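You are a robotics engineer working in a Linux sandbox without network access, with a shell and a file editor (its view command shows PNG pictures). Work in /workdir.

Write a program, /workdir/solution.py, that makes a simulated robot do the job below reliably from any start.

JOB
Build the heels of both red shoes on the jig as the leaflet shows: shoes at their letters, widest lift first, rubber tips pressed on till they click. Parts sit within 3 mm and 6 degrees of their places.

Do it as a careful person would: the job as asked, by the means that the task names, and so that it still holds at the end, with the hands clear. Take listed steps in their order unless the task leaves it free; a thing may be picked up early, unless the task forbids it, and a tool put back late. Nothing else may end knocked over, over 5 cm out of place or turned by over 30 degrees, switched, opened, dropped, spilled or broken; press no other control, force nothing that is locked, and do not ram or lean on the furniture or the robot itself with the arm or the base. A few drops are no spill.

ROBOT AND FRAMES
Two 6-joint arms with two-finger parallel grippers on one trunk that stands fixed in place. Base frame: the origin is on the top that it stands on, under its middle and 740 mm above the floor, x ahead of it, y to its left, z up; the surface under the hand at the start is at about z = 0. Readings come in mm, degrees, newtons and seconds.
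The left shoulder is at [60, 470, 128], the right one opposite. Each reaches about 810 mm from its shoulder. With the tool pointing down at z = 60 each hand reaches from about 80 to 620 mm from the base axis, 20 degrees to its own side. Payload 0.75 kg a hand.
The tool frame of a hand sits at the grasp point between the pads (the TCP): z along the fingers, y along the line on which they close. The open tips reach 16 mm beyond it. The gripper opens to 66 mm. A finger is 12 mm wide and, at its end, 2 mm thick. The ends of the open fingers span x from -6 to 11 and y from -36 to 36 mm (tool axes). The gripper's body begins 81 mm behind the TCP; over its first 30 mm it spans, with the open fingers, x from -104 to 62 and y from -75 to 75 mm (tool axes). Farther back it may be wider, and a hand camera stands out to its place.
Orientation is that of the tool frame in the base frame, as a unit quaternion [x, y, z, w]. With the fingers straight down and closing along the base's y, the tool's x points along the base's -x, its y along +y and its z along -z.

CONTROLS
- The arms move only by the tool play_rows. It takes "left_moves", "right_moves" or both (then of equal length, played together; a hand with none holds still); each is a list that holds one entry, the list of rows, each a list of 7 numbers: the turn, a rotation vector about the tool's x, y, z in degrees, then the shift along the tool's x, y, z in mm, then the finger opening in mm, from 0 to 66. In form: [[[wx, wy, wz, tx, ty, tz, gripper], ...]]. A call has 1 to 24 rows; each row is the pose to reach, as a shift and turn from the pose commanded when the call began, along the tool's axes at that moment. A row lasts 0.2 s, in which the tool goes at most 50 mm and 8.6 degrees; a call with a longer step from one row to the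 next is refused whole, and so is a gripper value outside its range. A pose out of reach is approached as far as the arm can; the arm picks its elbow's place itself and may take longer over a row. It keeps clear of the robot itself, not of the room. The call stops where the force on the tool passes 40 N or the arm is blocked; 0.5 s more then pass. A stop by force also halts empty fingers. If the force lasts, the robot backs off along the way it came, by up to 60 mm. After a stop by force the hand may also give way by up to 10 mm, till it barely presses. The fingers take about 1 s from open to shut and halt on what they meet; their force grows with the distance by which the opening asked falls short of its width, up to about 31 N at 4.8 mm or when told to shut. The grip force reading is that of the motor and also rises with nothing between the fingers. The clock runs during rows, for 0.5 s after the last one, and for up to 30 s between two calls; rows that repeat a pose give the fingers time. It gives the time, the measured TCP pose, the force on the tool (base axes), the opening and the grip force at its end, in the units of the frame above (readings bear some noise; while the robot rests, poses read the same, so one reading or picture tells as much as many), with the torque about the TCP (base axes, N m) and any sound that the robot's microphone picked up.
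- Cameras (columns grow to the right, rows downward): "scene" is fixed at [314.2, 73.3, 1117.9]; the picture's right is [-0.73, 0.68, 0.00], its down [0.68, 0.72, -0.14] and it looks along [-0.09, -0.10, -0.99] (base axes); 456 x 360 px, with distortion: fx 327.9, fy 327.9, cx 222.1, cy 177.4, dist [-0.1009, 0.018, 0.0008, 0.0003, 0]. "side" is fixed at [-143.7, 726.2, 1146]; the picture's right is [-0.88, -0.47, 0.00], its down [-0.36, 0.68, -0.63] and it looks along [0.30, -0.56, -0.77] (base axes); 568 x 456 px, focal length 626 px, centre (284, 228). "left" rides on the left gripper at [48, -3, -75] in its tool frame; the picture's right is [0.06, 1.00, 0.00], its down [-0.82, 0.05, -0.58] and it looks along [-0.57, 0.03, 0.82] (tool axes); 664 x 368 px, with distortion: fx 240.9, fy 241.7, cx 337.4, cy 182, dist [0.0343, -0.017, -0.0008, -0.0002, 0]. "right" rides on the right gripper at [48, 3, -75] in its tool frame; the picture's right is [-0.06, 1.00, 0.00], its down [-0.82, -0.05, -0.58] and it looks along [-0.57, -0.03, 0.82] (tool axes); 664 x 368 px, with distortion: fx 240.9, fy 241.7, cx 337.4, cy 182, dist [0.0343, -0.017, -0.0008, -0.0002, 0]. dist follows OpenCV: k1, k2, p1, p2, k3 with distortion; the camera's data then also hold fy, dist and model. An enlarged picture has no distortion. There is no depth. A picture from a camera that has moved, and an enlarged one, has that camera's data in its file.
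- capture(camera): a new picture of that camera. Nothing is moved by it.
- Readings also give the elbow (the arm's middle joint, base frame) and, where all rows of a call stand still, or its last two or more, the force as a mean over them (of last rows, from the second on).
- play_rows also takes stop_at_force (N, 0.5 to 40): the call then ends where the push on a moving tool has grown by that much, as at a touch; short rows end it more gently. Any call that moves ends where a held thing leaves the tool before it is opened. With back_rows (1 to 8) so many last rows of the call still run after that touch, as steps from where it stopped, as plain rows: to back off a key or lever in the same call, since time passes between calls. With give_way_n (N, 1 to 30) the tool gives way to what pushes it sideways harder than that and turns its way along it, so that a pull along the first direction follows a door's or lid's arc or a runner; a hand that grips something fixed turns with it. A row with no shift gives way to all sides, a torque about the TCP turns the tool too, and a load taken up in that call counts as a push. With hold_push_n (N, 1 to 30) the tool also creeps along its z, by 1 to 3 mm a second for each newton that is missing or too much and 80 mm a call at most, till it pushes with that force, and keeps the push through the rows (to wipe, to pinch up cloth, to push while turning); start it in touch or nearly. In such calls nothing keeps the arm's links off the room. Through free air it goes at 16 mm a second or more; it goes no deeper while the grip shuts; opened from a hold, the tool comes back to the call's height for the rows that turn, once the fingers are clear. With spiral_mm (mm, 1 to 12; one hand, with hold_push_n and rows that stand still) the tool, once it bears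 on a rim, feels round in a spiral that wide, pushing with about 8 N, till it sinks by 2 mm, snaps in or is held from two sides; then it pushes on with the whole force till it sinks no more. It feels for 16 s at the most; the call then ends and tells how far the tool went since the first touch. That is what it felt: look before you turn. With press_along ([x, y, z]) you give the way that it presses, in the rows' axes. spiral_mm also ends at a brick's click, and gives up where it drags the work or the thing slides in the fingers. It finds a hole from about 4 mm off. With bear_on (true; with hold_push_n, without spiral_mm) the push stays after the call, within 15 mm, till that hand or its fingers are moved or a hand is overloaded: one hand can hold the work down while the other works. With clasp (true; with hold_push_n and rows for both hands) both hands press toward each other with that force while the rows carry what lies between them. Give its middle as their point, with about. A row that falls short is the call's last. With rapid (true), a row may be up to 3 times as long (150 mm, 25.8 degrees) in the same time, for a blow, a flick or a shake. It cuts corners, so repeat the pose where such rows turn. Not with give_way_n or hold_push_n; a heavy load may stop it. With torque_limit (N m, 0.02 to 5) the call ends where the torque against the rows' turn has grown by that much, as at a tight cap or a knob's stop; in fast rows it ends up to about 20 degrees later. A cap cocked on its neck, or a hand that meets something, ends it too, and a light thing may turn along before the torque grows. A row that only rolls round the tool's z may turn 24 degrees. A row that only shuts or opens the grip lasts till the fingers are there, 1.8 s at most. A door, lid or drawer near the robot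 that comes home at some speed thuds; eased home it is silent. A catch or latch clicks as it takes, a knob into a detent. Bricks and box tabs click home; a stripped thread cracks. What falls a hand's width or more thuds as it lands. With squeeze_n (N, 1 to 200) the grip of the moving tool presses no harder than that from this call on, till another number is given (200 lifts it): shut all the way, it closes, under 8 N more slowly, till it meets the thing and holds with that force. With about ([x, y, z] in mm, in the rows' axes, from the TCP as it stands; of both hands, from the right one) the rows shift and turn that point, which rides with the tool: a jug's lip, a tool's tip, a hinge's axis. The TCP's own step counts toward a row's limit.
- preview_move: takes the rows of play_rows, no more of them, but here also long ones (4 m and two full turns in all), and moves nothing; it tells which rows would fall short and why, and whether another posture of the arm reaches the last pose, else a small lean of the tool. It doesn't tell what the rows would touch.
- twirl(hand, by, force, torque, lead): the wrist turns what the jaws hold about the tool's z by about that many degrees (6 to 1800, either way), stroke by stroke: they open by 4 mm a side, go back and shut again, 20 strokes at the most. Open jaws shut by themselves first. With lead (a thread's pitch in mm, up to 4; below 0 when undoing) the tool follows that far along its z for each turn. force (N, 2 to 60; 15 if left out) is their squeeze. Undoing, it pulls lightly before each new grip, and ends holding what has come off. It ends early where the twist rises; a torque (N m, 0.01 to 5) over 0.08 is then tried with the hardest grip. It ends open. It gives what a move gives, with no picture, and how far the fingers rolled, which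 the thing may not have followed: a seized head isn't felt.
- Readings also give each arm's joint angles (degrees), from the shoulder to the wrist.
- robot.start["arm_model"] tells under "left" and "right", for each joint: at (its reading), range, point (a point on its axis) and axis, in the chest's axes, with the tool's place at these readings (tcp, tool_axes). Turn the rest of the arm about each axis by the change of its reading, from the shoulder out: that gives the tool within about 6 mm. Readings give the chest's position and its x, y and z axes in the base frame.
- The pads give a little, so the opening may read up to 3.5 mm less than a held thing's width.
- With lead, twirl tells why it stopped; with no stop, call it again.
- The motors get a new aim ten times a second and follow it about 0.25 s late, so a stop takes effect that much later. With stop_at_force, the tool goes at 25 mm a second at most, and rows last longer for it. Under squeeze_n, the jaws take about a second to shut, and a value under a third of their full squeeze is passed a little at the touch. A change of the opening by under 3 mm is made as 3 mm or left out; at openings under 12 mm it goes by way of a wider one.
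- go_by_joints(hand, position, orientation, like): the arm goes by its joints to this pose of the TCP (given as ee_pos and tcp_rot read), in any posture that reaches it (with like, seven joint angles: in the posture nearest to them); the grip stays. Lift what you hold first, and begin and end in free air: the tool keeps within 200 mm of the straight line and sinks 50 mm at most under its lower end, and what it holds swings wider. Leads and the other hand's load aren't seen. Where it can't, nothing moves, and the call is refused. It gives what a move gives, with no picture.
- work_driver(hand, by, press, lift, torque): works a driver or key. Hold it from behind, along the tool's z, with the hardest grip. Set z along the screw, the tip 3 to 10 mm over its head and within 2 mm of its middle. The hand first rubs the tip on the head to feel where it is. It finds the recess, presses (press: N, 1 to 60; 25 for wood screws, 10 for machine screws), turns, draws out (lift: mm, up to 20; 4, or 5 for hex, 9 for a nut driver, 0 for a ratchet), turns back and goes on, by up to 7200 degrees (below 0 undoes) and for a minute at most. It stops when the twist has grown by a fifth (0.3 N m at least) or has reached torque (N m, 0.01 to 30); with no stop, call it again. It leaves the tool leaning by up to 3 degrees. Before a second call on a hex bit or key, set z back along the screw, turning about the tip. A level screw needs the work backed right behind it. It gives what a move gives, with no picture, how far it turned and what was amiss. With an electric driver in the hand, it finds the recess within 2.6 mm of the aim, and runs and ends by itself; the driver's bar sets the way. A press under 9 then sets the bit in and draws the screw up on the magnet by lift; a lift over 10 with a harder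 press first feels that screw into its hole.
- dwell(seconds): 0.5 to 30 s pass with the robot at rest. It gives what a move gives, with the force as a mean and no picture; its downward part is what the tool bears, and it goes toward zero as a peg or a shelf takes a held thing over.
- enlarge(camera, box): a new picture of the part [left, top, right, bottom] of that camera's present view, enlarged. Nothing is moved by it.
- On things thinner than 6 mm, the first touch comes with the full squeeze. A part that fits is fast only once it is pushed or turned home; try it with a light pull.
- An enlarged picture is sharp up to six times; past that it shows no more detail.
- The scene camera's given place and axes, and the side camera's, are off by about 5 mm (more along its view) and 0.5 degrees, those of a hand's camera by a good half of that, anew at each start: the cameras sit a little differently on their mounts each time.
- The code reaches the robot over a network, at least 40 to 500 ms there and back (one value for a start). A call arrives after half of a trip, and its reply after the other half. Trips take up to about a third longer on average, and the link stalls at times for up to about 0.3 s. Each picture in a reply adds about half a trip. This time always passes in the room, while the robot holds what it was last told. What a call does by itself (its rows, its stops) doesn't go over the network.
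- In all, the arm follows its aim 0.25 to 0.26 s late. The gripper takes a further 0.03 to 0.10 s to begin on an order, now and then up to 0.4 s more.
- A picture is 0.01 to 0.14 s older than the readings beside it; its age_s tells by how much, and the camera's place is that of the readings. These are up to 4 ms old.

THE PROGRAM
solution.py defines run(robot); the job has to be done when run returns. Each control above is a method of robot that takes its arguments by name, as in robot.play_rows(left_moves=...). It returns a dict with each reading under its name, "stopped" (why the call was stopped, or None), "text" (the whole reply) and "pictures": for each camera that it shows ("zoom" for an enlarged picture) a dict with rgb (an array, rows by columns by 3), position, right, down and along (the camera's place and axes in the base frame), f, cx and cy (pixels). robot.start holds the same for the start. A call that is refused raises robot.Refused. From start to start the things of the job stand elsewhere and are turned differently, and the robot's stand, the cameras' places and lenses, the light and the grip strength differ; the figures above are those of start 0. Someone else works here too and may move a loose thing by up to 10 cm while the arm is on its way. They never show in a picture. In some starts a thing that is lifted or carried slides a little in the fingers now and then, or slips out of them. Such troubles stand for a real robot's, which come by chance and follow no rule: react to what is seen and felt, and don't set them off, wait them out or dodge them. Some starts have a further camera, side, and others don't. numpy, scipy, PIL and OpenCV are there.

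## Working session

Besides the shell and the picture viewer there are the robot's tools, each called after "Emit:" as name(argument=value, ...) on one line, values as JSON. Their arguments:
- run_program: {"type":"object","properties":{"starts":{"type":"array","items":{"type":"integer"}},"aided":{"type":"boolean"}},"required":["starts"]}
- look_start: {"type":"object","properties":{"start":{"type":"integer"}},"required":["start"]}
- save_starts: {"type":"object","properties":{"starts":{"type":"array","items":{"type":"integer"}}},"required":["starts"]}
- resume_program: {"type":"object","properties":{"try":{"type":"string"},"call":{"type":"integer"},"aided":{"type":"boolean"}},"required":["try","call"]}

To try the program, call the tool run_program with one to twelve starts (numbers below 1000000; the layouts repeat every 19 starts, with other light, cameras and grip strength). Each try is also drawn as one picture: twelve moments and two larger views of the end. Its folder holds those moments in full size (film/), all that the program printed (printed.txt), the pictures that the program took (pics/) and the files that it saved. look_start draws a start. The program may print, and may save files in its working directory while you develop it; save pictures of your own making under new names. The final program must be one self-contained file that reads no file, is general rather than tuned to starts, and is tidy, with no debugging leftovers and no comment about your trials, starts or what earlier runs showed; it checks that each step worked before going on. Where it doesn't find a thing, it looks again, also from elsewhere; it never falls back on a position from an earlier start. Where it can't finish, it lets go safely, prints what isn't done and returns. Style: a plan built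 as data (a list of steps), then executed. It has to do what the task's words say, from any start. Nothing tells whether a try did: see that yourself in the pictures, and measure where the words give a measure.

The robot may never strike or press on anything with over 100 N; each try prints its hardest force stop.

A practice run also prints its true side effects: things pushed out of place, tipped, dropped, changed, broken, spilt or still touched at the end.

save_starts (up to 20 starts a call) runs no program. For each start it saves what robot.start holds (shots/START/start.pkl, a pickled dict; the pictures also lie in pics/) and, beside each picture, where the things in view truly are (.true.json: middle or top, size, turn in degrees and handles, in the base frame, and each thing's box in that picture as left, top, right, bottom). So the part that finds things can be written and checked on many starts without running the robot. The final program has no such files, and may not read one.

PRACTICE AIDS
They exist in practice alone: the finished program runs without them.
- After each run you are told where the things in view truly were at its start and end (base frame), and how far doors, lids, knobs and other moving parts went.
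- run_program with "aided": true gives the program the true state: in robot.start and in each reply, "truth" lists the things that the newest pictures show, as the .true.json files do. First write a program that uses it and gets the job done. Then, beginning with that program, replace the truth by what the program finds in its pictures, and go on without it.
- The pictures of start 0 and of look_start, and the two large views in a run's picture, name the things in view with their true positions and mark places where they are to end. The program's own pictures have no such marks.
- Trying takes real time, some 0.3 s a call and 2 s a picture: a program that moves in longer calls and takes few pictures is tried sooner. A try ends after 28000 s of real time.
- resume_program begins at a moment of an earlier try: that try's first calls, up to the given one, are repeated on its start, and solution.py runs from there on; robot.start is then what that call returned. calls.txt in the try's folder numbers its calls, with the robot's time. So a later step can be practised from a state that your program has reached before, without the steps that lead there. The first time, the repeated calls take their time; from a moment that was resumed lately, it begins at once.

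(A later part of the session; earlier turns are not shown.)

```bash
cd /workdir && sed -n 270,312p src/f_job.py; cat src/a_geometry.py; cat src/e_arm.py
```

```text
def loose_grasps(easy_lean):
    """Tool poses that take a part lying loose, across or lengthwise, each with its awkwardness."""
    return [(abs(lean - easy_lean) / 15 + abs(aside) / 4 + abs(about) / 45,
             pose(-1.6 if about % 180 else PINCH_X, yaw=about) @ pinch(0.7, lean, aside))
            for lean in (-20, 0, 20, 35, 46) for aside in (-7, 0, 7) for about in (0, 90, -90, 180)]


def misfit(thing, place=None):
    """How far a thing is from its place: across, in height, and in degrees."""
    base, own = place or thing.place
    return offset(thing.pose, base.pose @ own)


class Job(Scene):
    """The handling of shoes and parts."""

    def __init__(self, robot):
        super().__init__(robot)
        self.clicked, self.refused, self.sources, self.tried = set(), set(), {}, []

    def line_up(self, arm, goal, wanted, away=UP, across=0.9, turn=1.5, pace=36.0):
        """Brings the tool to goal(), looking and correcting till it is there."""
        for attempt in range(6):
            self.travel(arm, goal(), away, pace)
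            self.require(arm, *wanted)
            miss = offset(arm.pose, goal(), away)
            if miss[0] < across + 0.2 * attempt and abs(miss[1]) < 4 and miss[2] < turn + 0.3 * attempt:
                return
        raise Setback(f"the {arm.side} hand does not come to its place")

    def room_for(self, arm, tool, away, held):
        """The least clearance on the way in to this tool pose from the side away; none if out of reach."""
        poses = [pose(*distance * away) @ tool for distance in (0, 25, 50)]
        room = min(self.clearance(each, held) for each in poses)
        return room if room > TIGHTEST and all(arm.posture(each)[1] < 1 for each in poses[::2]) else -np.inf

    def choose_grasp(self, arm, thing, grasps, places):
        """The least awkward of these grasps, given those tried before and the room here and at one of the places."""
        def crowding(tool, away):
            return 0.6 * max(0, 2 - self.room_for(arm, tool, away, thing))

        least, best = np.inf, None
        for awkward, grasp in sorted(grasps, key=lambda choice: choice[0]):
"""Builds the heels of both red shoes on the heeling jig.

Each hand works on the shoe and the parts of its own side. The hand cameras fit outline models of
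the things to every picture, and one Kalman filter turns these fits into the poses of the things and
the errors of the arms. The job itself is the list PLAN at the end of the file.

Lengths are in mm, angles in degrees. A pose is a 4 x 4 matrix; a twist is a turn and a shift.
"""
from collections import namedtuple
from functools import cached_property

import cv2
import numpy as np
from numpy.linalg import inv, norm
from scipy.spatial import ConvexHull
from scipy.spatial.transform import Rotation

DEG = np.pi / 180
UP = np.array([0.0, 0.0, 1.0])
SIDES = {"right": -1, "left": 1}


class Setback(Exception):
    """A step did not work out."""


# ---------------------------------------------------------------- geometry

def compose(rotation, shift):
    result = np.eye(4)
    result[:3, :3], result[:3, 3] = rotation, shift
    return result


def pose(x=0.0, y=0.0, z=0.0, yaw=0.0, pitch=0.0, roll=0.0):
    return compose(Rotation.from_euler("ZYX", [yaw, pitch, roll], degrees=True).as_matrix(), [x, y, z])


def hand_pose(x, y, z, lean=0.0, yaw=0.0):
    """The tool pointing down, its fingers leaning ahead by lean."""
    return pose(x, y, z, yaw, 180 - lean)


def raised(frame, height):
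    return pose(z=height) @ frame


def backed(frame, distance):
    return frame @ pose(z=-distance)


def heading(frame):
    return np.arctan2(frame[1, 0], frame[0, 0]) / DEG


def levelled(frame):
    return pose(*frame[:3, 3], yaw=heading(frame))


def tilt(frame):
    return np.arccos(np.clip(frame[2, 2], -1, 1)) / DEG


def turn_of(frame):
    return Rotation.from_matrix(frame[:3, :3]).as_rotvec(degrees=True)


def turned(frames, vectors):
    return vectors @ np.swapaxes(frames[..., :3, :3], -1, -2)


def placed(frames, points):
    return turned(frames, points) + frames[..., None, :3, 3]


def unit(vectors):
    return vectors / (norm(vectors, axis=-1, keepdims=True) + 1e-12)


def skew(vectors):
    return np.cross(np.eye(3), vectors[..., None, :])


def screw_terms(turns):
    """The rotation for these turns, and the matrix that takes a twist's shift to the pose's."""
    cross = skew(turns * DEG)
    square = cross @ cross
    angle = np.maximum(norm(turns, axis=-1) * DEG, 1e-4)[..., None, None]
    sine, versine = np.sin(angle) / angle, (1 - np.cos(angle)) / angle ** 2
    return (np.eye(3) + sine * cross + versine * square,
            np.eye(3) + versine * cross + (1 - sine) / angle ** 2 * square)


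def exp(twists):
    rotation, sweep = screw_terms(twists[..., :3])
    result = np.zeros(twists.shape[:-1] + (4, 4))
    result[..., :3, :3], result[..., :3, 3:], result[..., 3, 3] = rotation, sweep @ twists[..., 3:, None], 1
    return result


def log(frame):
    turn = turn_of(frame)
    return np.r_[turn, np.linalg.solve(screw_terms(turn)[1], frame[:3, 3])]


def adjoint(frame):
    """Takes twists from the frame's axes to those of its parent."""
    result = np.zeros((6, 6))
    result[:3, :3] = result[3:, 3:] = frame[:3, :3]
    result[3:, :3] = DEG * skew(frame[:3, 3]) @ frame[:3, :3]
    return result


def offset(frame, goal, way=UP):
    """How far a pose is from its goal: across the given way, along it, and in degrees."""
    shift = frame[:3, 3] - goal[:3, 3]
    return norm(np.cross(shift, way)), shift @ way, norm(turn_of(inv(frame) @ goal))


def stages(length):
    """Fractions of a way of this many steps, setting off and arriving gently."""
    steps = np.arange(int(np.ceil(length)) + 2)
    speeds = np.minimum(np.minimum(steps, steps[::-1]) * 0.35 + 0.35, 1)
    return np.cumsum(speeds) / speeds.sum()


def between(start, end, pace):
    """Poses on the straight way from start to end, at most pace apart."""
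    turn, shift = turn_of(inv(start) @ end), end[:3, 3] - start[:3, 3]
    return [compose(start[:3, :3] @ Rotation.from_rotvec(turn * part, degrees=True).as_matrix(),
                    start[:3, 3] + shift * part) for part in stages(max(norm(shift) / pace, norm(turn) / 6))]


# ---------------------------------------------------------------- the arms

JOINTS = [0, 1, 3, 4, 5, 6]
OPEN = 66.0
FINGER_REACH = 16.7
# Where the two corners of a fingertip lie on the tool's x.
FINGERTIP = (-1.9, 8.2)
# The elbow's bend at the arm's longest reach, and the least with which it does fine work.
FULL_STRETCH, LEAST_BEND = 26.0, 55.0
# How far the joints may stand off their readings: for good, and changing with the posture.
BIAS = np.array([2.0, 2.0, 2.0, 3.0, 3.0, 3.0])
FLEX = np.array([0.15, 0.25, 0.3, 0.25, 0.3, 0.25])
# Each joint comes up to a precise pose from this far off, so that its friction is the same every time.
# The shoulder always comes from above; the others come the way that they will go on.
RUN_UP = np.array([0.8, -2.2, -1.5, 1.0, 1.3, 1.5])
EITHER_WAY = np.array([True, False, True, True, True, True])
# How far shoulder and elbow give way, in degrees for each N m.
COMPLIANCE = np.array([0, 0.39, 0.305, 0, 0, 0])
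# How far a thing may slide in the fingers, in the tool's axes.
SLIDE = np.array([2.0, 5.0, 3.0, 3.0, 0.5, 3.0])


class Arm:
    """One arm: its readings, the pose last commanded, and the frames that truly ride on it."""

    def __init__(self, robot, side, belief):
        self.robot, self.side, self.belief = robot, side, belief
        start, model = robot.start, robot.start["arm_model"][side]
        chest = compose(np.transpose(start["chest axes"]), start["chest position"])
        axes, points = unit(np.array(model["axis"])[JOINTS]), np.array(model["point"])[JOINTS]
        self.screws = np.c_[axes, DEG * np.cross(points, axes)] @ adjoint(chest).T
        self.home = chest @ compose(Rotation.from_matrix(np.transpose(model["tool_axes"])).as_matrix(), model["tcp"])
        self.home_angles = np.array(model["at"])[JOINTS]
        self.range = np.array(model["range"], float)[JOINTS].T
        self.limits = self.range + [[2], [-2]]
        self.limits[0, 2] = FULL_STRETCH
        self.stand = belief.add(Frame(np.eye(4)), spread(0.15, 0.1, 2, 2))
        self.bias, self.flex = belief.add(Offsets(), BIAS), belief.add(Offsets(), FLEX)
        self.angles = self.home_angles
        self.note(start)
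        self.lens = inv(self.reading) @ self.camera_reading(start["pictures"][side])
        self.camera = belief.add(Frame(self.lens, self), spread(0.4, 0.4, 2.5, 2.5))
        self.fingers = belief.add(Thing(f"{side} fingers", finger_shape(OPEN), self), spread(0.3, 0.3, 0.6, 0.6))
        self.aim, self.grip, self.load, self.sounds = self.reading, OPEN, None, ""
        self.lag, self.slack, self.wound, self.visited = np.zeros(6), np.zeros(6), RUN_UP, self.angles

    # ------------------------------------------------------------ kinematics

    def forward(self, angles):
        """The tool's pose at these joint angles, and its Jacobian."""
        frame, columns = np.eye(4), []
        for screw, link in zip(self.screws, exp(self.screws * (angles - self.home_angles)[:, None])):
            columns.append(adjoint(frame) @ screw)
            frame = frame @ link
        return frame @ self.home, np.transpose(columns)

    def inverse(self, goal, angles, limits):
        """The joint angles that come closest to the goal, the tool's place counting before its lean."""
        for _ in range(40):
            frame, jacobian = self.forward(angles)
            jacobian, miss = adjoint(inv(frame)) @ jacobian, log(inv(frame) @ goal)
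            step = np.linalg.solve(jacobian.T @ jacobian + 0.02 * np.eye(6), jacobian.T @ miss)
            free = (angles + step > limits[0]) & (angles + step < limits[1])
            if not free.all():
                step[~free] = (np.clip(angles + step, *limits) - angles)[~free]
                step[free] = np.linalg.lstsq(jacobian[:, free], miss - jacobian[:, ~free] @ step[~free], rcond=None)[0]
            angles = np.clip(angles + step / max(1, abs(step).max() / 15), *limits)
            if abs(step).max() < 0.003:
                break
        return angles

    def posture(self, goal):
        """The joint readings at which the tool truly stands at the goal, and by how much it falls short."""
        offsets, goal = self.bias.value + self.flex.value, inv(self.stand.pose) @ goal
        results = []
        for seed in [self.angles + offsets] + [np.r_[self.home_angles[:3], 0, 90, roll] for roll in (0, -120, 120)]:
            angles = self.inverse(goal, seed, self.limits)
            results.append((angles - offsets, norm(log(inv(goal) @ self.forward(angles)[0])) + 99 * (angles[4] < 8)))
            if results[-1][1] < 0.1:
                break
        return min(results, key=lambda result: round(result[1]))

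    def angles_for(self, goal):
        return self.posture(goal)[0]

    def state(self):
        stand, jacobian = self.stand.state()
        frame, columns = self.forward(self.angles + self.bias.value + self.flex.value)
        jacobian[:, self.bias.at] = jacobian[:, self.flex.at] = adjoint(stand) @ columns
        return stand @ frame @ self.remainder, jacobian

    @property
    def pose(self):
        return self.state()[0]

    # ------------------------------------------------------------ readings

    @staticmethod
    def camera_reading(data):
        axes = np.transpose([data["right"], data["down"], data["along"]])
        return compose(Rotation.from_matrix(axes).as_matrix(), data["position"])

    def set_reading(self, reading, rough_angles):
        angles = self.inverse(reading, rough_angles, self.range)
        keep = np.exp(-0.5 * (norm(angles - self.angles) / 35) ** 2)
        self.flex.value = self.flex.value * keep
        self.belief.loosen(self.flex, FLEX * np.sqrt(1.003 - keep ** 2), keep)
        self.reading, self.angles = reading, angles
        self.remainder = inv(self.forward(angles)[0]) @ reading

    def note(self, reply):
        read = {key.removeprefix(self.side + "_"): value for key, value in reply.items()}
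        self.set_reading(compose(Rotation.from_quat(read["tcp_rot"]).as_matrix(), read["ee_pos"]),
                         np.array(read["joint angles"])[JOINTS])
        self.width, self.force, self.reply = read["width"], np.array(read["contact_force"]), reply

    def photograph(self):
        data = self.robot.capture(camera=self.side)["pictures"][self.side]
        self.set_reading(self.camera_reading(data) @ inv(self.lens), self.angles)
        return Picture(data, self.camera, self.fingers, self.width)

    def trail(self):
        """How far the joints are behind their command."""
        return self.inverse(self.aim, self.angles, self.range) - self.angles

    # ------------------------------------------------------------ moving

    def aim_at(self, angles):
        return self.forward(np.clip(angles + self.lag, *self.limits))[0]

    def play(self, aims):
        """Commands these poses in turn."""
        for first in range(0, len(aims), 24):
            steps, width = [inv(self.aim) @ aim for aim in aims[first:first + 24]], self.width
            rows = [[*turn_of(step).tolist(), *step[:3, 3].tolist(), self.grip] for step in steps]
            try:
                self.note(self.robot.play_rows(**{f"{self.side}_moves": [rows]}))
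            except self.robot.Refused as refusal:
                raise Setback(f"a move of the {self.side} arm was refused: {refusal}") from None
            stopped, short = self.reply["stopped"], "out of reach" in self.reply["text"]
            self.aim = self.reading if stopped else self.aim_at(self.angles) if short else self.aim @ steps[-1]
            self.sounds += str(self.reply.get("heard") or "")
            if self.load and self.width < 25:
                thing = self.let_go()
                thing.found = False
                raise Setback(f"the {thing.name} is not in the fingers")
            if self.load and 0.7 < abs(self.width - width) < 5:
                self.load.loosen(SLIDE)
            if stopped or short:
                raise Setback(f"the {self.side} arm was {stopped or 'out of reach'}")

    def let_go(self, parent=None):
        thing, self.load = self.load, None
        thing.hand_to(parent)
        return thing

    def route(self, postures, pace):
        """Commands that lead through these postures: straight, or joint by joint where the wrist swings far."""
        aims, last = [self.aim], self.angles
        for angles in postures:
            if abs(angles - last)[3:].max() < 60:
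                aims += between(aims[-1], self.aim_at(angles), pace)
            else:
                for part in stages(abs(angles - last).max() / 4):
                    aim = self.aim_at(last + part * (angles - last))
                    short = offset(aims[-1], aim)[2] < 8 and norm((aim - aims[-1])[:3, 3]) < 45
                    aims += [aim] if short else between(aims[-1], aim, pace)
            last = angles
        return aims[1:]

    def move(self, *goals, pace=36.0):
        """Takes the tool through these true poses."""
        self.play(self.route([self.angles_for(goal) for goal in goals], pace))

    def approach(self, goal, away=UP, via=(), pace=36.0):
        """Brings the tool to the goal from the side away, with its joints' friction taken up."""
        angles = self.angles_for(goal)
        leaving = self.angles_for(pose(*10 * away) @ goal) - angles
        run_up = np.where(EITHER_WAY & (leaving * RUN_UP < -0.1 * RUN_UP ** 2), -RUN_UP, RUN_UP)
        self.lag += (np.sign(self.wound) - np.sign(run_up)) * self.slack / 2
        self.wound, again = run_up, abs(angles - self.visited).max() < 3 and (run_up == self.wound).all()
        aims = self.route([self.angles_for(way) for way in via] + [angles + run_up], pace)
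        self.play(aims + [self.aim_at(angles + run_up * part) for part in (1, 0.7, 0.45, 0.25, 0.1, 0, 0)])
        self.lag += (np.clip(self.trail(), -12, 12) - self.lag) * (0.6 if again else 1)
        self.visited = angles

    def gauge_friction(self):
        """Measures how much command each joint swallows when it turns back."""
        self.approach(self.pose)
        self.play(between(self.aim, self.aim_at(self.angles + 1.5 * self.wound), 15))
        self.slack = np.minimum(abs(self.trail() - self.lag), abs(RUN_UP))

    def advance(self, goal, away=UP, extra=0.0):
        """Goes on to the goal, pushing by up to extra beyond it; gives how far the tool stays short of it."""
        end = self.aim_at(self.angles_for(goal))
        self.play(between(self.aim, end, 5) + [end])
        while (short := offset(self.pose, goal, away)[1]) > 0.8 and extra > 0:
            push = min(short + 0.3, extra)
            extra -= push
            self.play([pose(*-push * part * away) @ self.aim for part in (0.5, 1, 1)])
        return short

    def effort(self, force):
        """The further command with which the joints pull the tool straight up with this force."""
        frame, jacobian = self.forward(self.angles)
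        return force * COMPLIANCE * (adjoint(pose(*-frame[:3, 3])) @ jacobian)[5] / DEG / 1000

    def push(self, forces, done):
        """Pushes straight down with each of these forces in turn till done(), and eases off again."""
        start = self.aim
        angles = self.angles + self.trail()
        for force in forces:
            aim = self.forward(angles - self.effort(force))[0]
            self.play(between(self.aim, aim, 6) + [aim])
            if done():
                break
        self.play(between(self.aim, start, 12))

    def rise(self, height, weight=0.0, pace=14.0):
        """Goes straight up, making up for the joints' friction and for a new load of this weight."""
        here = self.pose
        angles = self.angles_for(raised(here, height))
        way = np.sign(self.angles_for(raised(here, 10)) - self.angles_for(here))
        turning = (way * self.wound > 0) & (abs(angles - self.angles) > 0.7)
        extra = np.where(turning, way * self.slack, 0) + self.effort(weight)
        first = self.aim_at(self.angles + extra)
        self.play(between(self.aim, first, 15) + between(first, self.aim_at(angles + extra), pace))

        self.grip = opening
        self.play([self.aim])
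```

```bash
cd /workdir && cat src/c_belief.py src/d_vision.py
```

```text
# ---------------------------------------------------------------- what is known, and how well

def spread(tip, yaw, across, height):
    """Standard deviations of a pose's six errors."""
    return np.array([tip, tip, yaw, across, across, height], float)


class Belief:
    """One Gaussian over the errors of all poses and joint offsets, six numbers for each."""

    def __init__(self):
        self.blocks, self.cov = [], np.zeros((0, 0))

    def add(self, block, deviations):
        block.belief, block.at = self, slice(len(self.cov), len(self.cov) + 6)
        self.blocks.append(block)
        self.cov = np.pad(self.cov, (0, 6))
        self.loosen(block, deviations)
        return block

    def loosen(self, block, deviations, keep=1.0, about=None):
        """Makes a block less certain; about is the pose, in its frame, in whose axes it may have moved."""
        root = np.diag(deviations) if about is None else adjoint(about) * deviations
        self.cov[block.at] *= keep
        self.cov[:, block.at] *= keep
        self.cov[block.at, block.at] += root @ root.T

    def absorb(self, relation, measured, information, pull):
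        """Takes in a fitted pose; relation() gives that pose as believed, with its Jacobian."""
        before = [block.value for block in self.blocks]
        change = np.zeros(len(self.cov))
        for _ in range(6):
            believed, jacobian = relation()
            miss = log(believed @ inv(measured)) - jacobian @ change
            if np.any(change) and norm(miss + jacobian @ change - expected) < 0.02:
                break
            cross = self.cov @ jacobian.T
            gain = cross @ inv(np.eye(6) + information @ jacobian @ cross)
            change = gain @ (pull - information @ miss)
            expected = miss + jacobian @ change
            for block, value in zip(self.blocks, before):
                block.value = block.moved(value, change[block.at])
        self.cov -= gain @ information @ cross.T
        self.cov = (self.cov + self.cov.T) / 2


class Offsets:
    """By how much an arm's joints stand off their readings."""

    def __init__(self):
        self.value = np.zeros(6)

    @staticmethod
    def moved(value, change):
        return value + change


class Frame:
    """An uncertain pose, given in its parent's frame, or in the room's if it has none."""

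    def __init__(self, value, parent=None):
        self.value, self.parent = value, parent

    @staticmethod
    def moved(value, change):
        return value @ exp(change)

    def state(self):
        """The pose in the room, and the Jacobian of its twist over the belief's errors."""
        base, jacobian = self.parent.state() if self.parent else (np.eye(4), np.zeros((6, len(self.belief.cov))))
        own = base @ self.value
        jacobian[:, self.at] += adjoint(own)
        return own, jacobian

    @property
    def pose(self):
        return self.parent.pose @ self.value if self.parent else self.value

    def seen_from(self, other):
        (own, jacobian), (base, base_jacobian) = self.state(), other.state()
        return inv(base) @ own, adjoint(inv(base)) @ (jacobian - base_jacobian)

    def hand_to(self, parent):
        """Lets the frame ride on another parent from now on."""
        own, jacobian = self.seen_from(parent) if parent else self.state()
        mix = np.eye(len(self.belief.cov))
        mix[self.at] = adjoint(inv(own)) @ jacobian
        self.belief.cov = mix @ self.belief.cov @ mix.T
        self.value, self.parent = own, parent


class Thing(Frame):
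    """Something that can be seen; its place is where it belongs, as another thing and a pose on that."""

    def __init__(self, name, shape, parent=None, landmark=False, nudge=None):
        super().__init__(np.eye(4), parent)
        self.name, self.shape, self.landmark, self.nudge, self.found = name, shape, landmark, nudge, False
        self.middle, self.place = np.eye(4), None

    @property
    def pivot(self):
        """The pose about which the thing moves by chance: the tool's if it is held, else its middle."""
        return inv(self.value) if isinstance(self.parent, Arm) else self.middle

    def loosen(self, deviations, keep=1.0):
        self.belief.loosen(self, deviations, keep, self.pivot)

    def suppose(self, value, deviations, parent=None):
        """Forgets where the thing was and starts from a guess."""
        self.value, self.parent = value, parent
        self.loosen(deviations, keep=0)


# ---------------------------------------------------------------- seeing

Fit = namedtuple("Fit", "pose information pull support count surprise colour")
STILL = np.zeros(6)


def sample(image, places):
    places = places.astype(np.float32)
    return cv2.remap(image, places[..., 0], places[..., 1], cv2.INTER_LINEAR, borderMode=cv2.BORDER_REPLICATE)


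class Picture:
    """A hand camera's picture, with the part that the fingers hide masked out."""

    BINS = 8

    def __init__(self, data, camera, fingers, opening):
        self.camera = camera
        self.rgb = cv2.GaussianBlur(data["rgb"].astype(np.float32), (0, 0), 0.7)
        self.focal = np.array([data["f"], data.get("fy", data["f"])])
        self.centre = np.array([data["cx"], data["cy"]]) - 0.5
        self.distortion = data.get("dist", np.zeros(5))
        self.height, self.width = self.rgb.shape[:2]
        self.whole = np.pad(np.ones((self.height - 8, self.width - 8), np.uint8), 4)
        self.free = self.whole.copy()
        to_camera = inv(camera.pose) @ fingers.pose
        for sign, border in ((-1, -2000), (1, 2000)):
            outer, *tip, inner = self.project(placed(to_camera, finger_lines(sign, opening)))
            shoulder = tip[0] + (outer - tip[0]) * 1.8
            foot = tip[-1] + (inner - tip[-1]) * 4
            corners = np.int32([(border, shoulder[1] - 40), shoulder, *tip, foot, (border, foot[1])])
            cv2.fillPoly(self.free, [corners], 0)
        self.free = cv2.erode(self.free, np.ones((9, 9), np.uint8))
        self.likeness = {}

    def project(self, points):
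        """Pixels of points given in the camera's axes."""
        depth = np.maximum(points[..., 2], 1e-3)
        x, y = points[..., 0] / depth, points[..., 1] / depth
        k1, k2, p1, p2, k3 = self.distortion
        r2 = np.minimum(x * x + y * y, 3.0)
        gain = 1 + r2 * (k1 + r2 * (k2 + r2 * k3))
        return np.stack([x * gain + 2 * p1 * x * y + p2 * (r2 + 2 * x * x),
                         y * gain + 2 * p2 * x * y + p1 * (r2 + 2 * y * y)], axis=-1) * self.focal + self.centre

    def cells(self, pixels):
        """Rows and columns of pixels; those outside fall on the masked border."""
        return (np.clip(pixels[..., 1] + 0.5, 0, self.height - 1).astype(int),
                np.clip(pixels[..., 0] + 0.5, 0, self.width - 1).astype(int))

    @cached_property
    def gradient(self):
        """The gradient of the channel that changes most, relative to the brightness."""
        level = self.rgb.mean(axis=2, keepdims=True) + 40
        dx, dy = (cv2.Sobel(self.rgb, -1, *order, scale=1 / 8) / level for order in ((1, 0), (0, 1)))
        channel = (dx * dx + dy * dy).argmax(axis=2)[..., None]
        return tuple(np.take_along_axis(part, channel, 2)[..., 0] for part in (dx, dy))

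    @cached_property
    def faint(self):
        """The weakest gradient that stands out from the grain."""
        return max(0.012, 2.2 * np.median(np.hypot(*self.gradient)[self.free > 0]))

    @cached_property
    def edge_distance(self):
        """For each direction, how far each pixel is from an edge that runs that way."""
        dx, dy = self.gradient
        scale = 100 / self.faint
        edges = cv2.Canny(*(np.int16(np.clip(part * scale, -9000, 9000)) for part in (dx, dy)), 110, 220, L2gradient=True)
        direction = np.arctan2(dy, dx) / np.pi * self.BINS
        return np.array([cv2.distanceTransform(
            np.uint8(~((edges > 0) & (abs((direction - k + self.BINS / 2) % self.BINS - self.BINS / 2) < 0.9))),
            cv2.DIST_L2, 3) for k in range(self.BINS)])

    @cached_property
    def logs(self):
        return np.log(cv2.GaussianBlur(self.rgb, (0, 0), 1.2) + 8)

    def colour(self, name):
        """How much each pixel is like the named colour, from 0 to 1."""
        if name not in self.likeness:
            logs, (warm, yellow, level) = self.logs, COLOURS[name]
            leeway = 0.075 + 0.17 * np.hypot(warm, yellow)
            miss = (((logs[..., 0] - logs[..., 1] - warm) ** 2 + (logs[..., 1] - logs[..., 2] - yellow) ** 2) / leeway ** 2
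                    + ((logs.max(axis=2) - np.log(level + 8)) / 0.5) ** 2)
            self.likeness[name] = 1 / (1 + (miss / 3.5) ** 2)
        return self.likeness[name]

    def edges(self, shape, frames, chosen=slice(None)):
        """The shape's edge samples: places before the camera, pixels, normals and whether they face it."""
        points, along = placed(frames, shape.points[chosen]), turned(frames, shape.along[chosen])
        eye = -np.einsum("...ji,...j->...i", frames[..., :3, :3], frames[..., :3, 3])
        sight = eye[..., None, :] - shape.points[chosen]
        sight /= (sight * sight).sum(axis=-1, keepdims=True) ** 0.5
        one, other = ((sight * faces[chosen]).sum(axis=-1) for faces in (shape.face, shape.other_face))
        crease = (one > 0) & (other * shape.wall[chosen] * self.focal[0] > 2.2 * points[..., 2])
        facing = np.where(shape.painted[chosen], one > 0.2, (one * other < 0) | crease)
        run = along[..., :2] * points[..., 2:] - points[..., :2] * along[..., 2:]
        return points, self.project(points), unit(run[..., ::-1] * [-1, 1]), facing & (points[..., 2] > 20)

    def tint(self, shape, frame):
        """The colour that a plain shape shows at this pose, as logarithms."""
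        if shape.plain:
            pixels = self.project(placed(frame, shape.patches[0][1]))
            shown = self.free[self.cells(pixels)] > 0
            if shown.any():
                return np.median(np.log(self.rgb[self.cells(pixels[shown])] + 8), axis=0)
        return None

    def nearest_edges(self, pixels, normals, painted, reach, tint):
        """How far along each normal the best edge lies, and how strong it is."""
        steps = np.arange(-np.ceil(reach) - 2, np.ceil(reach) + 2.1, 0.5)
        line = pixels[:, None] + steps[:, None] * normals[:, None]
        aside = (normals[:, ::-1] * [1, -1])[:, None]
        profile = sum(sample(self.rgb, line + k * aside) for k in (-1, 0, 1)) / 3
        slope = profile[:, 4:-2] - profile[:, 2:-4]
        strength = np.where(painted[:, None], np.maximum(slope.mean(axis=2), 0), np.sqrt((slope ** 2).mean(axis=2)))
        before, here, after = strength[:, :-2], strength[:, 1:-1], strength[:, 2:]
        contrast = here / (profile[:, 4:-4].mean(axis=2) + 40) * ((here >= before) & (here > after))
        if tint is not None:
            inside = np.log(profile[:, :-8] + 8) - tint
            contrast *= np.hypot(inside.std(axis=2) / 0.16, (inside.mean(axis=2) + 0.12) / 0.7) < 1
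        best = (np.sqrt(contrast) * np.exp(-0.5 * (steps[4:-4] / (0.7 * reach)) ** 2)).argmax(axis=1)
        before, here, after, contrast = (part[np.arange(len(best)), best] for part in (before, here, after, contrast))
        return steps[4:-4][best] + np.clip(0.25 * (before - after) / (before + after - 2 * here - 1e-9), -.3, .3), contrast

    def leverage(self, points, normals):
        """How the edges move along their normals with a twist in the camera's axes."""
        slope = np.c_[normals, -(normals * points[:, :2]).sum(axis=1) / points[:, 2]] * self.focal[0] / points[:, 2:]
        return np.c_[np.cross(points, slope) * DEG, slope]

    def colour_score(self, shape, frames):
        total = 0
        for name, points, facing, weight in shape.patches:
            seen = placed(frames, points)
            cells = self.cells(self.project(seen))
            shown = self.free[cells] * ((turned(frames, facing) * seen).sum(axis=-1) < 0)
            total = total + weight * ((self.colour(name)[cells] - 0.4) * shown).sum(axis=-1)
        return total

    def blob_score(self, shape, frames):
        """How much a plain shape stands out at these poses: of its colour within, and of another around."""
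        (name, inner, *_), (_, outer, *_) = shape.patches[:2]
        within, around = (self.cells(self.project(placed(frames, points))) for points in (inner, outer))
        contrast = norm(self.logs[around] - np.median(self.logs[within], axis=1, keepdims=True), axis=2)
        return ((self.colour(name)[within] * self.free[within]).mean(axis=1) - 0.25) * np.tanh(contrast / 0.12).mean(axis=1)

    def score(self, shape, frames, slack, mask):
        """How well the shape matches at each of these poses, give or take slack pixels."""
        chosen = slice(None, None, 1 + len(shape.points) // (130 if slack > 3 else 260))
        _, pixels, normals, facing = self.edges(shape, frames, chosen)
        cells = self.cells(pixels)
        direction = np.rint(np.arctan2(normals[..., 1], normals[..., 0]) / np.pi * self.BINS).astype(int) % self.BINS
        match = np.maximum(1 - self.edge_distance[(direction, *cells)] / (2 * slack), 0)
        edges = ((match - 0.25) * facing * mask[cells]).sum(axis=-1) / (facing.sum(axis=-1) + 1)
        return edges + 0.6 * self.colour_score(shape, frames)


def hidden(points, eye, solids):
    """Which points lie in or behind one of these convex solids, seen from the eye."""
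    result = np.zeros(len(points), bool)
    for planes in solids:
        outside = points @ planes[:, :3].T + planes[:, 3]
        gap = outside.max(axis=1, keepdims=True)
        margin = np.clip(gap - 1, -1.5, 1.5)
        start, end = eye @ planes[:, :3].T + planes[:, 3] - margin, outside - margin
        crossing = start / (start - end + 1e-9)
        enter = np.where(start > end, crossing, 0).max(axis=1)
        leave = np.where(start < end, crossing, 1).min(axis=1)
        result |= (enter < leave) | (gap[:, 0] < -1.5)
    return result


class Sighting:
    """The attempt to see one thing in one picture, supposing that it may have moved by some leeway."""

    def __init__(self, picture, thing, others, leeway=STILL):
        self.picture, self.thing, self.shape, self.leeway = picture, thing, thing.shape, leeway
        self.mask = picture.free if self.shape.solids else picture.whole
        self.blockers = [(inv(other.pose) @ picture.camera.pose, other.shape.solids)
                         for other in others if other is not thing and other.found]
        self.expected, jacobian = self.relation()
        root = adjoint(self.expected @ thing.pivot) * leeway
        self.cov = jacobian @ thing.belief.cov @ jacobian.T + root @ root.T + 1e-6 * np.eye(6)

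    def relation(self):
        return self.thing.seen_from(self.picture.camera)

    def visible(self, frame):
        points, pixels, _, facing = self.picture.edges(self.shape, frame)
        shown = np.flatnonzero(facing & (self.mask[self.picture.cells(pixels)] > 0))
        for to_other, solids in [(inv(frame), self.shape.solids)] + self.blockers:
            shown = shown[~hidden(placed(to_other, points[shown]), to_other[:3, 3], solids)]
        return shown

    def doubt(self, shown):
        """By how many pixels these edges may lie off their expected places, and their leverage."""
        points, _, normals, _ = self.picture.edges(self.shape, self.expected, shown)
        leverage = self.picture.leverage(points, normals)
        return np.sqrt(np.percentile((leverage @ self.cov * leverage).sum(axis=1), 85)), leverage

    def search(self, random, doubt, leverage):
        """The best matching pose among those that the belief allows, by a narrowing random search."""
        stiffness, prior = leverage.T @ leverage / len(leverage), inv(self.cov)
        slack = np.clip(doubt / 3, 2, 12)
        twists = random.multivariate_normal(np.zeros(6), 1.5 * self.cov, int(np.clip(60 * doubt ** 1.3, 400, 6000)))
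        for _ in range(4 + int(2 * np.log2(slack))):
            scores = (self.picture.score(self.shape, exp(twists) @ self.expected, slack, self.mask)
                      - 0.004 * (twists @ prior * twists).sum(axis=1))
            best = twists[np.argsort(-scores)[:30]]
            step = inv(prior + stiffness * (2.5 / slack) ** 2)
            twists = np.r_[best, np.repeat(best, 12, axis=0) + random.multivariate_normal(np.zeros(6), step, 360)]
            slack = max(1.5, slack * 0.72)
        return exp(best[0]) @ self.expected

    def fit(self, frame, reach):
        """Draws the shape's edges onto those of the picture, from this pose on."""
        picture, prior = self.picture, inv(self.cov)
        for round_ in range(7):
            if round_ in (0, 3):
                shown, tint = self.visible(frame), picture.tint(self.shape, frame)
            if len(shown) < 6:
                return None
            points, pixels, normals, _ = picture.edges(self.shape, frame, shown)
            scale = picture.focal[0] / points[:, 2]
            offsets, contrast = picture.nearest_edges(pixels, normals, self.shape.painted[shown], reach, tint)
            variance = 0.3 ** 2 + (0.15 * scale) ** 2 + (0.6 * picture.faint / (contrast + 1e-6)) ** 2
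            share = np.minimum(self.shape.length[shown] * scale / 10, 1) * (contrast > 0.7 * picture.faint)
            leverage, step = picture.leverage(points, normals), np.zeros(6)
            strayed = log(frame @ inv(self.expected))
            for _ in range(3):
                left = offsets - leverage @ step
                weights = share / variance / (1 + left ** 2 / (2 * variance + (reach - 1.5) ** 2 / 4))
                information = leverage.T @ (leverage * weights[:, None])
                step = np.linalg.solve(information + prior, leverage.T @ (weights * offsets) - prior @ strayed)
            frame, reach = exp(step) @ frame, max(1.5, reach * 0.7)
        left, strayed = offsets - leverage @ step, strayed + step
        agree = (abs(left) < 0.7 + 0.25 * scale) & (contrast > picture.faint)
        return Fit(frame, information, leverage.T @ (weights * left), agree.mean(), len(shown),
                   strayed @ prior @ strayed, picture.colour_score(self.shape, frame))

    def attempt(self, random, wanted):
        """The thing's fit, or None if too little of it is in view to judge."""
        shown = self.visible(self.expected)
        if len(shown) < 12:
            return None
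        doubt, leverage = self.doubt(shown)
        if doubt > 2.5 and not wanted and len(shown) < 45:
            return None
        fit = self.fit(self.expected, np.clip(2.5 * doubt, 2, 6)) if doubt < 4 or self.thing.found else None
        if doubt > 1.5 and not (fit and fit.support > 0.85):
            other = self.fit(self.search(random, doubt, leverage), 3)
            fit = max(filter(None, (fit, other)), key=merit, default=None)
        return fit

    def accept(self, fit):
        noise = np.diag(np.square(spread(0.04, 0.04, 0.1, 0.1)))
        damping = inv(np.eye(6) + fit.information @ noise)
        self.thing.loosen(self.leeway)
        self.thing.belief.absorb(self.relation, fit.pose, damping @ fit.information, damping @ fit.pull)
        self.thing.found = True


def merit(fit):
    return fit.support * fit.count / (fit.count + 10) + 0.3 * fit.colour - 0.003 * fit.surprise


def credible(fit):
    return fit is not None and fit.support > 0.5 + 2 / fit.count and fit.surprise < 45
```

```bash
cd /workdir && cat src/b_shapes.py; cat off.py; cat t32.py; cat t52.py; cat st.sh tr.sh sh.sh; ls runs | tail -30
```

```text
# ---------------------------------------------------------------- what the things look like

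# Colours as log(red / green), log(green / blue) and brightness.
COLOURS = {"steel": (0.01, 0.0, 95), "wood": (0.10, 0.23, 210), "tan": (0.19, 0.30, 190),
           "red": (1.35, -0.05, 130), "brown": (0.38, 0.25, 110), "cream": (0.06, 0.14, 215),
           "orange": (0.50, 0.62, 175), "grey": (0.04, 0.01, 150), "black": (-0.05, -0.02, 42)}

# The parts from the bottom up: colour, how far the top face reaches to the back and to the side of
# the middle between its two holes, and by how much the bottom face is larger.
PARTS = {"brown lift": ("brown", 28.8, 26.5, 1.03), "cream lift": ("cream", 27.2, 24.75, 1.03),
         "orange lift": ("orange", 25.55, 22.95, 1.035), "grey lift": ("grey", 23.95, 21.15, 1.035),
         "rubber tip": ("black", 23.1, 20.27, 0.99)}
TIP = "rubber tip"
HALF_HEEL = np.array([[-1, -0.912, -0.807, -0.605, -0.308, 0.088, 0.88], [0.311, 0.54, 0.68, 0.828, 0.938, 1, 0.972]])
# Where the ribs of a tip's tread lie, and their half lengths.
RIBS = {-14: 11, -7: 15, 0: 16, 7: 16, 14: 16}
# The height of a lift, of a tip, and of a tip with its ribs.
LAYER, TIP_BODY, TREAD = 7.0, 7.4, 8.4
PIN_X, PIN_HEIGHT = 10.0, 32.5

# The left sole, from the heel seat between the pins: x, its two borders in y, and its height.
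SOLE = np.array([
    [-29.8, 8.75, -8.75, 0], [-27.6, 14.5, -14.5, 0], [-24.0, 19.4, -19.5, 0], [-18.8, 22.9, -23.0, 0],
    [-11.8, 25.4, -25.5, 0], [-3.8, 27.3, -27.5, 0], [4.2, 27.8, -28.0, 0], [14.2, 27.5, -27.7, 0],
    [24.2, 26.8, -27.7, 0], [34.2, 25.6, -28.2, 0.5], [44.2, 24.6, -29.3, 2.7], [54.2, 23.7, -30.4, 6.6],
    [64.2, 23.0, -30.7, 12.0], [74.2, 24.4, -31.7, 17.1], [84.2, 28.0, -34.2, 22.7], [94.2, 32.0, -36.5, 27.8],
    [104.2, 35.7, -38.0, 31.5], [114.2, 39.3, -39.7, 33.7], [124.2, 41.3, -40.0, 34.2], [134.2, 41.5, -38.7, 34.2],
    [146.2, 41.1, -36.7, 34.2], [158.2, 39.9, -34.2, 34.2], [170.2, 37.6, -30.4, 34.2], [182.2, 34.6, -26.1, 34.2],
    [190.2, 32.2, -22.9, 34.2], [196.8, 24.4, -15.2, 34.2]])
SOLE_THICKNESS = 3.5
# Along the shoe: the far side of the last, and where the red upper ends.
CREST = ([-30, -20, -8, 40, 70, 85, 100, 115, 150, 185, 197], [-20, -70, -80, -78, -61, -45, -27, -14, -3, 5, 15])
TOPLINE = ([-30, 0, 40, 60, 95, 115, 197], [-55, -58, -47, -37, -12, -8, 15])
SHOE_MIDDLE = pose(70, 0, -15)
SEAT_ON_JIG, SEAT_ON_BOARD = (-84.0, 52.0, 112.0), (-83.0, -87.4, 96.0)
# How high the parts lie on the blocks of their board.
BLOCK_HEIGHT = 16.0

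# Borders of the letters as (up, right) in letter heights, with the paint on their left.
LETTERS = {
    "left": [[(0, 0), (0, 0.76), (0.15, 0.76), (0.15, 0.2), (1, 0.2), (1, 0), (0, 0)]],
    "right": [[(0.73, 0.85), (0.88, 0.79), (1, 0.59), (1, 0), (0, 0), (0, 0.2), (0.385, 0.2), (0.385, 0.455),
               (0, 0.69), (0, 0.925), (0.38, 0.635)],
              [(0.535, 0.53), (0.535, 0.2), (0.83, 0.2), (0.83, 0.53)]],
}


def outline(x, left, right, z):
    """A closed outline, counter-clockwise from above, from the two borders of a face."""
    x, left, right, z = np.broadcast_arrays(x, left, right, z)
    return np.r_[np.c_[x, right, z], np.c_[x, left, z][::-1]].astype(float)


def circle(x, y, z, radius, corners=12):
    angles = (np.arange(corners) + 0.5) * 2 * np.pi / corners
    return np.c_[x + radius * np.cos(angles), y + radius * np.sin(angles), np.full(corners, z)]


class Shape:
    """Samples of a thing's edges and colours, and the convex solids with which it hides others.

    An edge shows where just one of the two faces that meet in it is turned to the camera. A top
    rim also shows as a crease where the wall under it looks wide enough. A plain shape is of one
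    colour, which lies on the left of its edges.
    """

    def __init__(self, spacing, plain=False):
        self.spacing, self.plain = spacing, plain
        self.samples, self.solids, self.patches = [], [], []

    def edge(self, start, end, face, other_face, painted=False, wall=0.0, spacing=None):
        length = norm(end - start)
        count = max(1, round(length / (spacing or self.spacing)))
        for part in (np.arange(count) + 0.5) / count:
            self.samples.append(np.r_[start + (end - start) * part, unit(end - start), face, other_face,
                                      painted, wall, length / count])

    def prism(self, top, bottom, rims=True, corners=False, solid=True):
        ahead = np.roll(top, -1, axis=0) - top
        walls = unit(np.cross(ahead, top - bottom))
        for i in range(len(top)):
            j = (i + 1) % len(top)
            if rims:
                lid = unit(np.cross([ahead[i, 0], 0, ahead[i, 2]], [0, ahead[i, 0], 0]) + 1e-6 * UP)
                self.edge(top[i], top[j], lid, walls[i], wall=norm(top[i] - bottom[i]))
                self.edge(bottom[i], bottom[j], -lid, walls[i])
            if corners:
                self.edge(top[i], bottom[i], walls[i - 1], walls[i])
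        if solid:
            self.solid(np.r_[top, bottom])

    def paint(self, border, spacing):
        """The border of a dark mark on a level face; the mark lies on its left."""
        for start, end in zip(border, border[1:]):
            self.edge(start, end, UP, -UP, painted=True, spacing=spacing)

    def letter(self, side, x, y, z, height):
        for border in LETTERS[side]:
            self.paint(np.array([(x + up * height, y - right * height, z) for up, right in border]), height / 5)

    def solid(self, points):
        self.solids.append(np.unique(ConvexHull(points).equations.round(3), axis=0))

    def patch(self, colour, points, facing=UP, weight=1.0):
        """Points that have this colour, or with a negative weight points that lack it."""
        self.patches.append((colour, points, np.broadcast_to(facing, points.shape), weight / len(points)))

    def finished(self):
        table = np.array(self.samples)
        self.points, self.along, self.face, self.other_face = np.split(table[:, :12], 4, axis=1)
        self.painted, self.wall, self.length = table[:, 12] > 0, table[:, 13], table[:, 14]
        return self


def plate_shape(half_x, half_y, top, bevel, colour):
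    shape = Shape(spacing=9)
    shape.prism(outline([-half_x, half_x], half_y, -half_y, top),
                outline([bevel - half_x, half_x - bevel], half_y - bevel, bevel - half_y, 0))
    ring = circle(0, 0, 0, 1, 24)
    ring *= [half_x, half_y, 0] / abs(ring).max(axis=1, keepdims=True)
    shape.patch(colour, np.r_[ring * 0.9, ring[::3] * 0.5] + top * UP)
    shape.patch(colour, ring * 1.12, weight=-0.6)
    return shape


def jig_shape():
    top = 9.5
    shape = plate_shape(120, 99.8, top, 1.1, "steel")
    for sign in SIDES.values():
        x, y = SEAT_ON_JIG[0] + PIN_X, sign * SEAT_ON_JIG[1]
        shape.prism(circle(x, y, 31.5, 11), circle(x, y, top, 11), corners=True)
        shape.prism(circle(x, y, 51, 4), circle(x, y, 32, 4), rims=False, corners=True)
        middle, half = sign * np.array([54.5, 54]), np.array([28.1, 23.5])
        rest = outline([68.7, 101.8], middle + half, middle - half, 116)
        shape.prism(rest, rest - 107 * UP, rims=False, corners=True)
    shape.letter("left", -15.5, 63.8, top, 32.4)
    shape.letter("left", -114.35, 59.9, top, 21)
    shape.letter("right", -15.15, -38.85, top, 31.7)
    shape.letter("right", -114.1, -43.5, top, 20.5)
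    return shape.finished()


def board_shape(side):
    shape = plate_shape(125.2, 135.3, 7.8, 0.4, "wood")
    middle = SIDES[side] * SEAT_ON_BOARD[1]
    post = outline([66, 105], middle + 29, middle - 29, 102)
    shape.solid(np.r_[post, post - 94 * UP])
    peg = circle(SEAT_ON_BOARD[0] + PIN_X, middle, 34, 5)
    shape.solid(np.r_[peg, peg - 26 * UP])
    block = outline([-15.5, 14.5], 13, -13, BLOCK_HEIGHT - 0.5)
    for x in (-85, 0, 85):
        for y in (12, 94):
            shape.solid(np.r_[block, block - 8 * UP] + [x, SIDES[side] * y, 0])
    return shape.finished()


def shoe_shape(side):
    shape = Shape(spacing=5)
    x, left, right, z = SOLE.T
    if side == "right":
        left, right = -right, -left
    sole = outline(x, left, right, z)
    shape.prism(sole, sole - SOLE_THICKNESS * UP, solid=False)
    for pin in (-PIN_X, PIN_X):
        shape.prism(circle(pin, 0, PIN_HEIGHT - 3, 2.55), circle(pin, 0, 3, 2.55), rims=False, corners=True)
    shape.letter(side, 133.65, {"left": 11.25, "right": 8.5}[side], 34.2, 25.5)
    crest, topline = (np.c_[sole[:, :2] * [1, width], np.interp(sole[:, 0], *line)]
                      for width, line in ((0.3, CREST), (0.8, TOPLINE)))
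    for start, end in ((-30, 35), (34, 65), (64, 115), (114, 198)):
        piece = (sole[:, 0] > start) & (sole[:, 0] < end)
        shape.solid(np.r_[sole[piece], topline[piece], crest[piece]])
    shape.patch("tan", outline(x, left - 8, right + 8, z)[3::2])
    sideways = unit(sole * [0, 1, 0])
    for depth in (0.3, 0.8):
        shape.patch("red", (sole + depth * (topline - sole))[1::2], facing=sideways[1::2], weight=0.6)
    around = np.r_[sole[::3] + 12 * UP, crest[::3] * [1.08, 1, 1] - 8 * UP]
    shape.patch("red", around, facing=unit(around * [0, 1, 0]), weight=-0.6)
    return shape.finished()


def part_shape(name):
    shape = Shape(spacing=4, plain=True)
    colour, length, width, flare = PARTS[name]
    x, y = HALF_HEEL * [[length], [width]]
    top = outline(x, y, -y, TIP_BODY if name == TIP else LAYER)
    shape.prism(top, top * [flare, flare, 0])
    if name == TIP:
        for middle, half in RIBS.items():
            rib = outline([middle - 1.2, middle + 1.2], half, -half, TREAD)
            shape.paint(rib[[0, 3, 2, 1, 0]], 10)
    else:
        for hole in (-PIN_X, PIN_X):
            rim = circle(hole, 0, LAYER, 2.88, 10)
            for start, end in zip(rim, np.roll(rim, 1, axis=0)):
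                shape.edge(start, end, UP, -UP)
    shape.patch(colour, top * [0.75, 0.75, 1])
    shape.patch(colour, top * [1.35, 1.35, 0.5], weight=-0.5)
    if colour == "brown":
        shape.patch("tan", top * [0.75, 0.75, 1], weight=-1)
    return shape.finished()


def finger_lines(sign, opening):
    """The line along a finger that borders it in its camera's picture: outer side, tip, inner side."""
    line = np.array([[12.25, 11.56, -5], [8.2, 0.98, 17], [8.2, 0, 16.7], [-1.9, -0.1, 16.7], [-17.06, 4.1, -25]])
    return (line + [0, opening / 2, 0]) * [1, sign, 1]


def hand_points():
    """Points that fill the open gripper, from blocks given as (x, y, z) of two corners of each end."""
    blocks = [((-3, 33, 16), (9, 36, 16), (-34, 35, -50), (30, 64, -50)),
              ((-34, 35, -50), (30, 64, -50), (-30, 40, -73), (30, 64, -73)),
              ((-30, 0, -73), (30, 78, -73), (-30, 0, -98), (30, 78, -98)),
              ((40, 0, -72), (62, 15, -72), (40, 0, -90), (62, 15, -90)),
              ((-112, 0, -95), (-40, 25, -95), (-112, 0, -135), (-40, 25, -135)),
              ((-40, 0, -110), (40, 40, -110), (-45, 0, -240), (45, 45, -240))]
    points = []
    for near, far, back_near, back_far in np.array(blocks, float):
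        pitch = 8 - near[2] / 20
        for part in np.linspace(0, 1, int((near[2] - back_near[2]) / pitch) + 2):
            low, high = near + part * (back_near - near), far + part * (back_far - far)
            points += [(x, y, low[2]) for x in np.linspace(low[0], high[0], int((high[0] - low[0]) / pitch) + 2)
                       for y in np.linspace(low[1], high[1], int((high[1] - low[1]) / pitch) + 2)]
    return np.r_[points, np.multiply(points, [1, -1, 1])]


def finger_shape(opening):
    shape = Shape(spacing=2.5)
    for sign in (1, -1):
        line = finger_lines(sign, opening)
        for i in (0, 2, 3):
            shape.edge(line[i], line[i + 1], -UP, UP)
    return shape.finished()


"offline access to recorded looks:  O=Off('012'); j=O.at(n) (before look n) / O.at(n,True) (after); O.picture(n)"
import glob,pickle,sys,os,io,types,numpy as np,cv2
src=''.join(open(f).read() for f in sorted(glob.glob('/workdir/src/*.py')))+'\n\n'+open('/workdir/dbg.py').read()
M=types.ModuleType('prog'); sys.modules['prog']=M; exec(compile(src,'/workdir/tmp/prog.py','exec'),M.__dict__); open('/workdir/tmp/prog.py','w').write(src)
M._D.update(out=sys.stdout,dir='/workdir/tmp/off'); os.makedirs('/workdir/tmp/off',exist_ok=True)
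def quiet(on=True): M._D['out']=open(os.devnull,'w') if on else sys.stdout
class Off:
    Refused=RuntimeError
    def __init__(s,run):
        s.dir=glob.glob(f'/workdir/runs/{run}*')[0]; R=pickle.load(open(s.dir+'/rec.pkl','rb')); s.R=R; s.start=R['start']; s.snaps=R.get('snaps') or {}
        s.caps=[(k,kw,r) for k,kw,r in R['log'] if k=='capture']; s.job=M.Job(s)
    def capture(s,camera):
        M._D['log'].append(s.caps[s.n]); M._D['log'][:]=M._D['log'][-1:]; return s.caps[s.n][2]
    def at(s,n,after=False):
        M._flush(); s.n=n; M._D['n']=n-1; side,w,a,b=s.snaps[n]; M._restore(s.job,b if after else a); s.arm=s.job.arms[side]; s.T={t.name:t for t in s.job.things}; s.wanted=[s.T[x] for x in w]; return s.job
    def picture(s,n):
        s.at(n,True); s.job.picture=M.Picture(s.caps[n][2]['pictures'][s.arm.side],s.arm.camera,s.arm.fingers,s.arm.width); s.job.picture.n=n
        M._D['img']=cv2.resize(s.rgb(n),None,fx=2,fy=2,interpolation=cv2.INTER_CUBIC); M._D['n']=n; return s.job.picture
    def rgb(s,n): k,kw,r=s.caps[n]; return r['pictures'][kw['camera']]['rgb']
    def truth(s,n): return s.caps[n][2].get('truth')
"hunt for a part that is not there, in the views of the heel before it is put on"
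from off import *
quiet(); np.set_printoptions(precision=1,suppress=True,linewidth=200)
for d in sorted(sum((glob.glob(f'/workdir/runs/{r}*') for r in sys.argv[1:]),[])):
    O=Off(d[14:]); line=[]
    for n,(side,w,a,b) in O.snaps.items():
        if n>10 and w==[side+' shoe'] and b['arms'][side][4] is None:
            O.at(n,True); j=O.job
            if j.shoes[side].parent is not j.jig: continue
            k=[k for k in M.PARTS if j.parts[side,k].parent is not j.shoes[side]]
            if not k or (k[0]!='brown lift' and n%3): continue
            O.picture(n); p=j.parts[side,k[0]]; p.found=False; sup=[]
            acc=M.Sighting.accept
            M.Sighting.accept=lambda s,f:(sup.append((f.support,f.colour)),acc(s,f)); ok=j.hunt_part(side,p); M.Sighting.accept=acc
            line.append(k[0][:5]+('' if not ok else '(board)' if p.pose[2,3]<40 else ' FALSE %.2f %.2f'%sup[0]))
    print(d[14:],*line,flush=True)
from off import *
quiet()
O=Off('027_start3'); j=O.at(12,True); side='right'; arm=j.arms[side]; shoe=j.shoes[side]; up=-1; L=j.landing(side,up)
for aw,g in M.instep_grasps(side,up)[::1]:
    T=shoe.pose@g
    print(round(aw,1),[round(min(j.clearance(M.backed(T,d),shoe) for d in (0,25,50))),round(arm.posture(T)[1]),int(arm.angles_for(T)[5])],[round(j.clearance(L@g,shoe)),round(arm.posture(L@g)[1])],end=' | ')
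print()
print([t for t in Off('027_start1').truth(18) if 'right red' in t['name']])
#!/bin/bash
# st.sh RUN : steps and setbacks, compact
for f in /workdir/runs/$1*/trace.txt; do echo "## $f"; grep -E '^(STEP|SETBACK|Traceback|  File|[A-Za-z]*Error)' $f | sed 's/STEP //; s/ the / /g; s/ shoe on jig//; s/ on \(left\|right\) shoe/ \1/; s/ call /@/; s/SETBACK/!!/; s/put //' | cut -c1-110 | tr '\n' ';'; echo; done
#!/bin/bash
# tr.sh RUN from-pattern [nlines]
f=$(ls /workdir/runs/$1*/trace.txt); sed -n "/$2/,\$p" $f | head -${3:-80} | sed 's/  */ /g; s/\[ /[/g; s/ \]/]/g' | cut -c1-190
#!/bin/bash
# sh.sh RUNDIR : shoe story
grep -E 'PIC|DROP|== grasp|== advance|SETBACK|\+ (right|left) shoe|== hunt' /workdir/runs/$1/trace.txt | sed 's/  */ /g; s/\[ /[/g; s/ sd .*//; s/ call .*//' | awk '/^PIC/{p=$2;next} /\+ .* shoe/{l=p" "$0;next} /hunt/{if(l)print l" HUNT "$3; else printf "(%s no) ",p; l="";next} {if(l)print l; l=""; print}' | uniq | cut -c1-120 | sed -n '/DROP/,$p' | head -${2:-40}
023_start61
023_start62
023_start65
023_start68
023_start73
023_start74
023_start75
023_start78
023_start81
023_start86
024_start12
024_start3
024_start7
024_start9
025_start12
025_start15
025_start16
025_start18
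025_start4
025_start9
026_start0
026_start1
026_start10
026_start13
026_start6
026_start8
027_start0
027_start1
027_start3
027_start7
```

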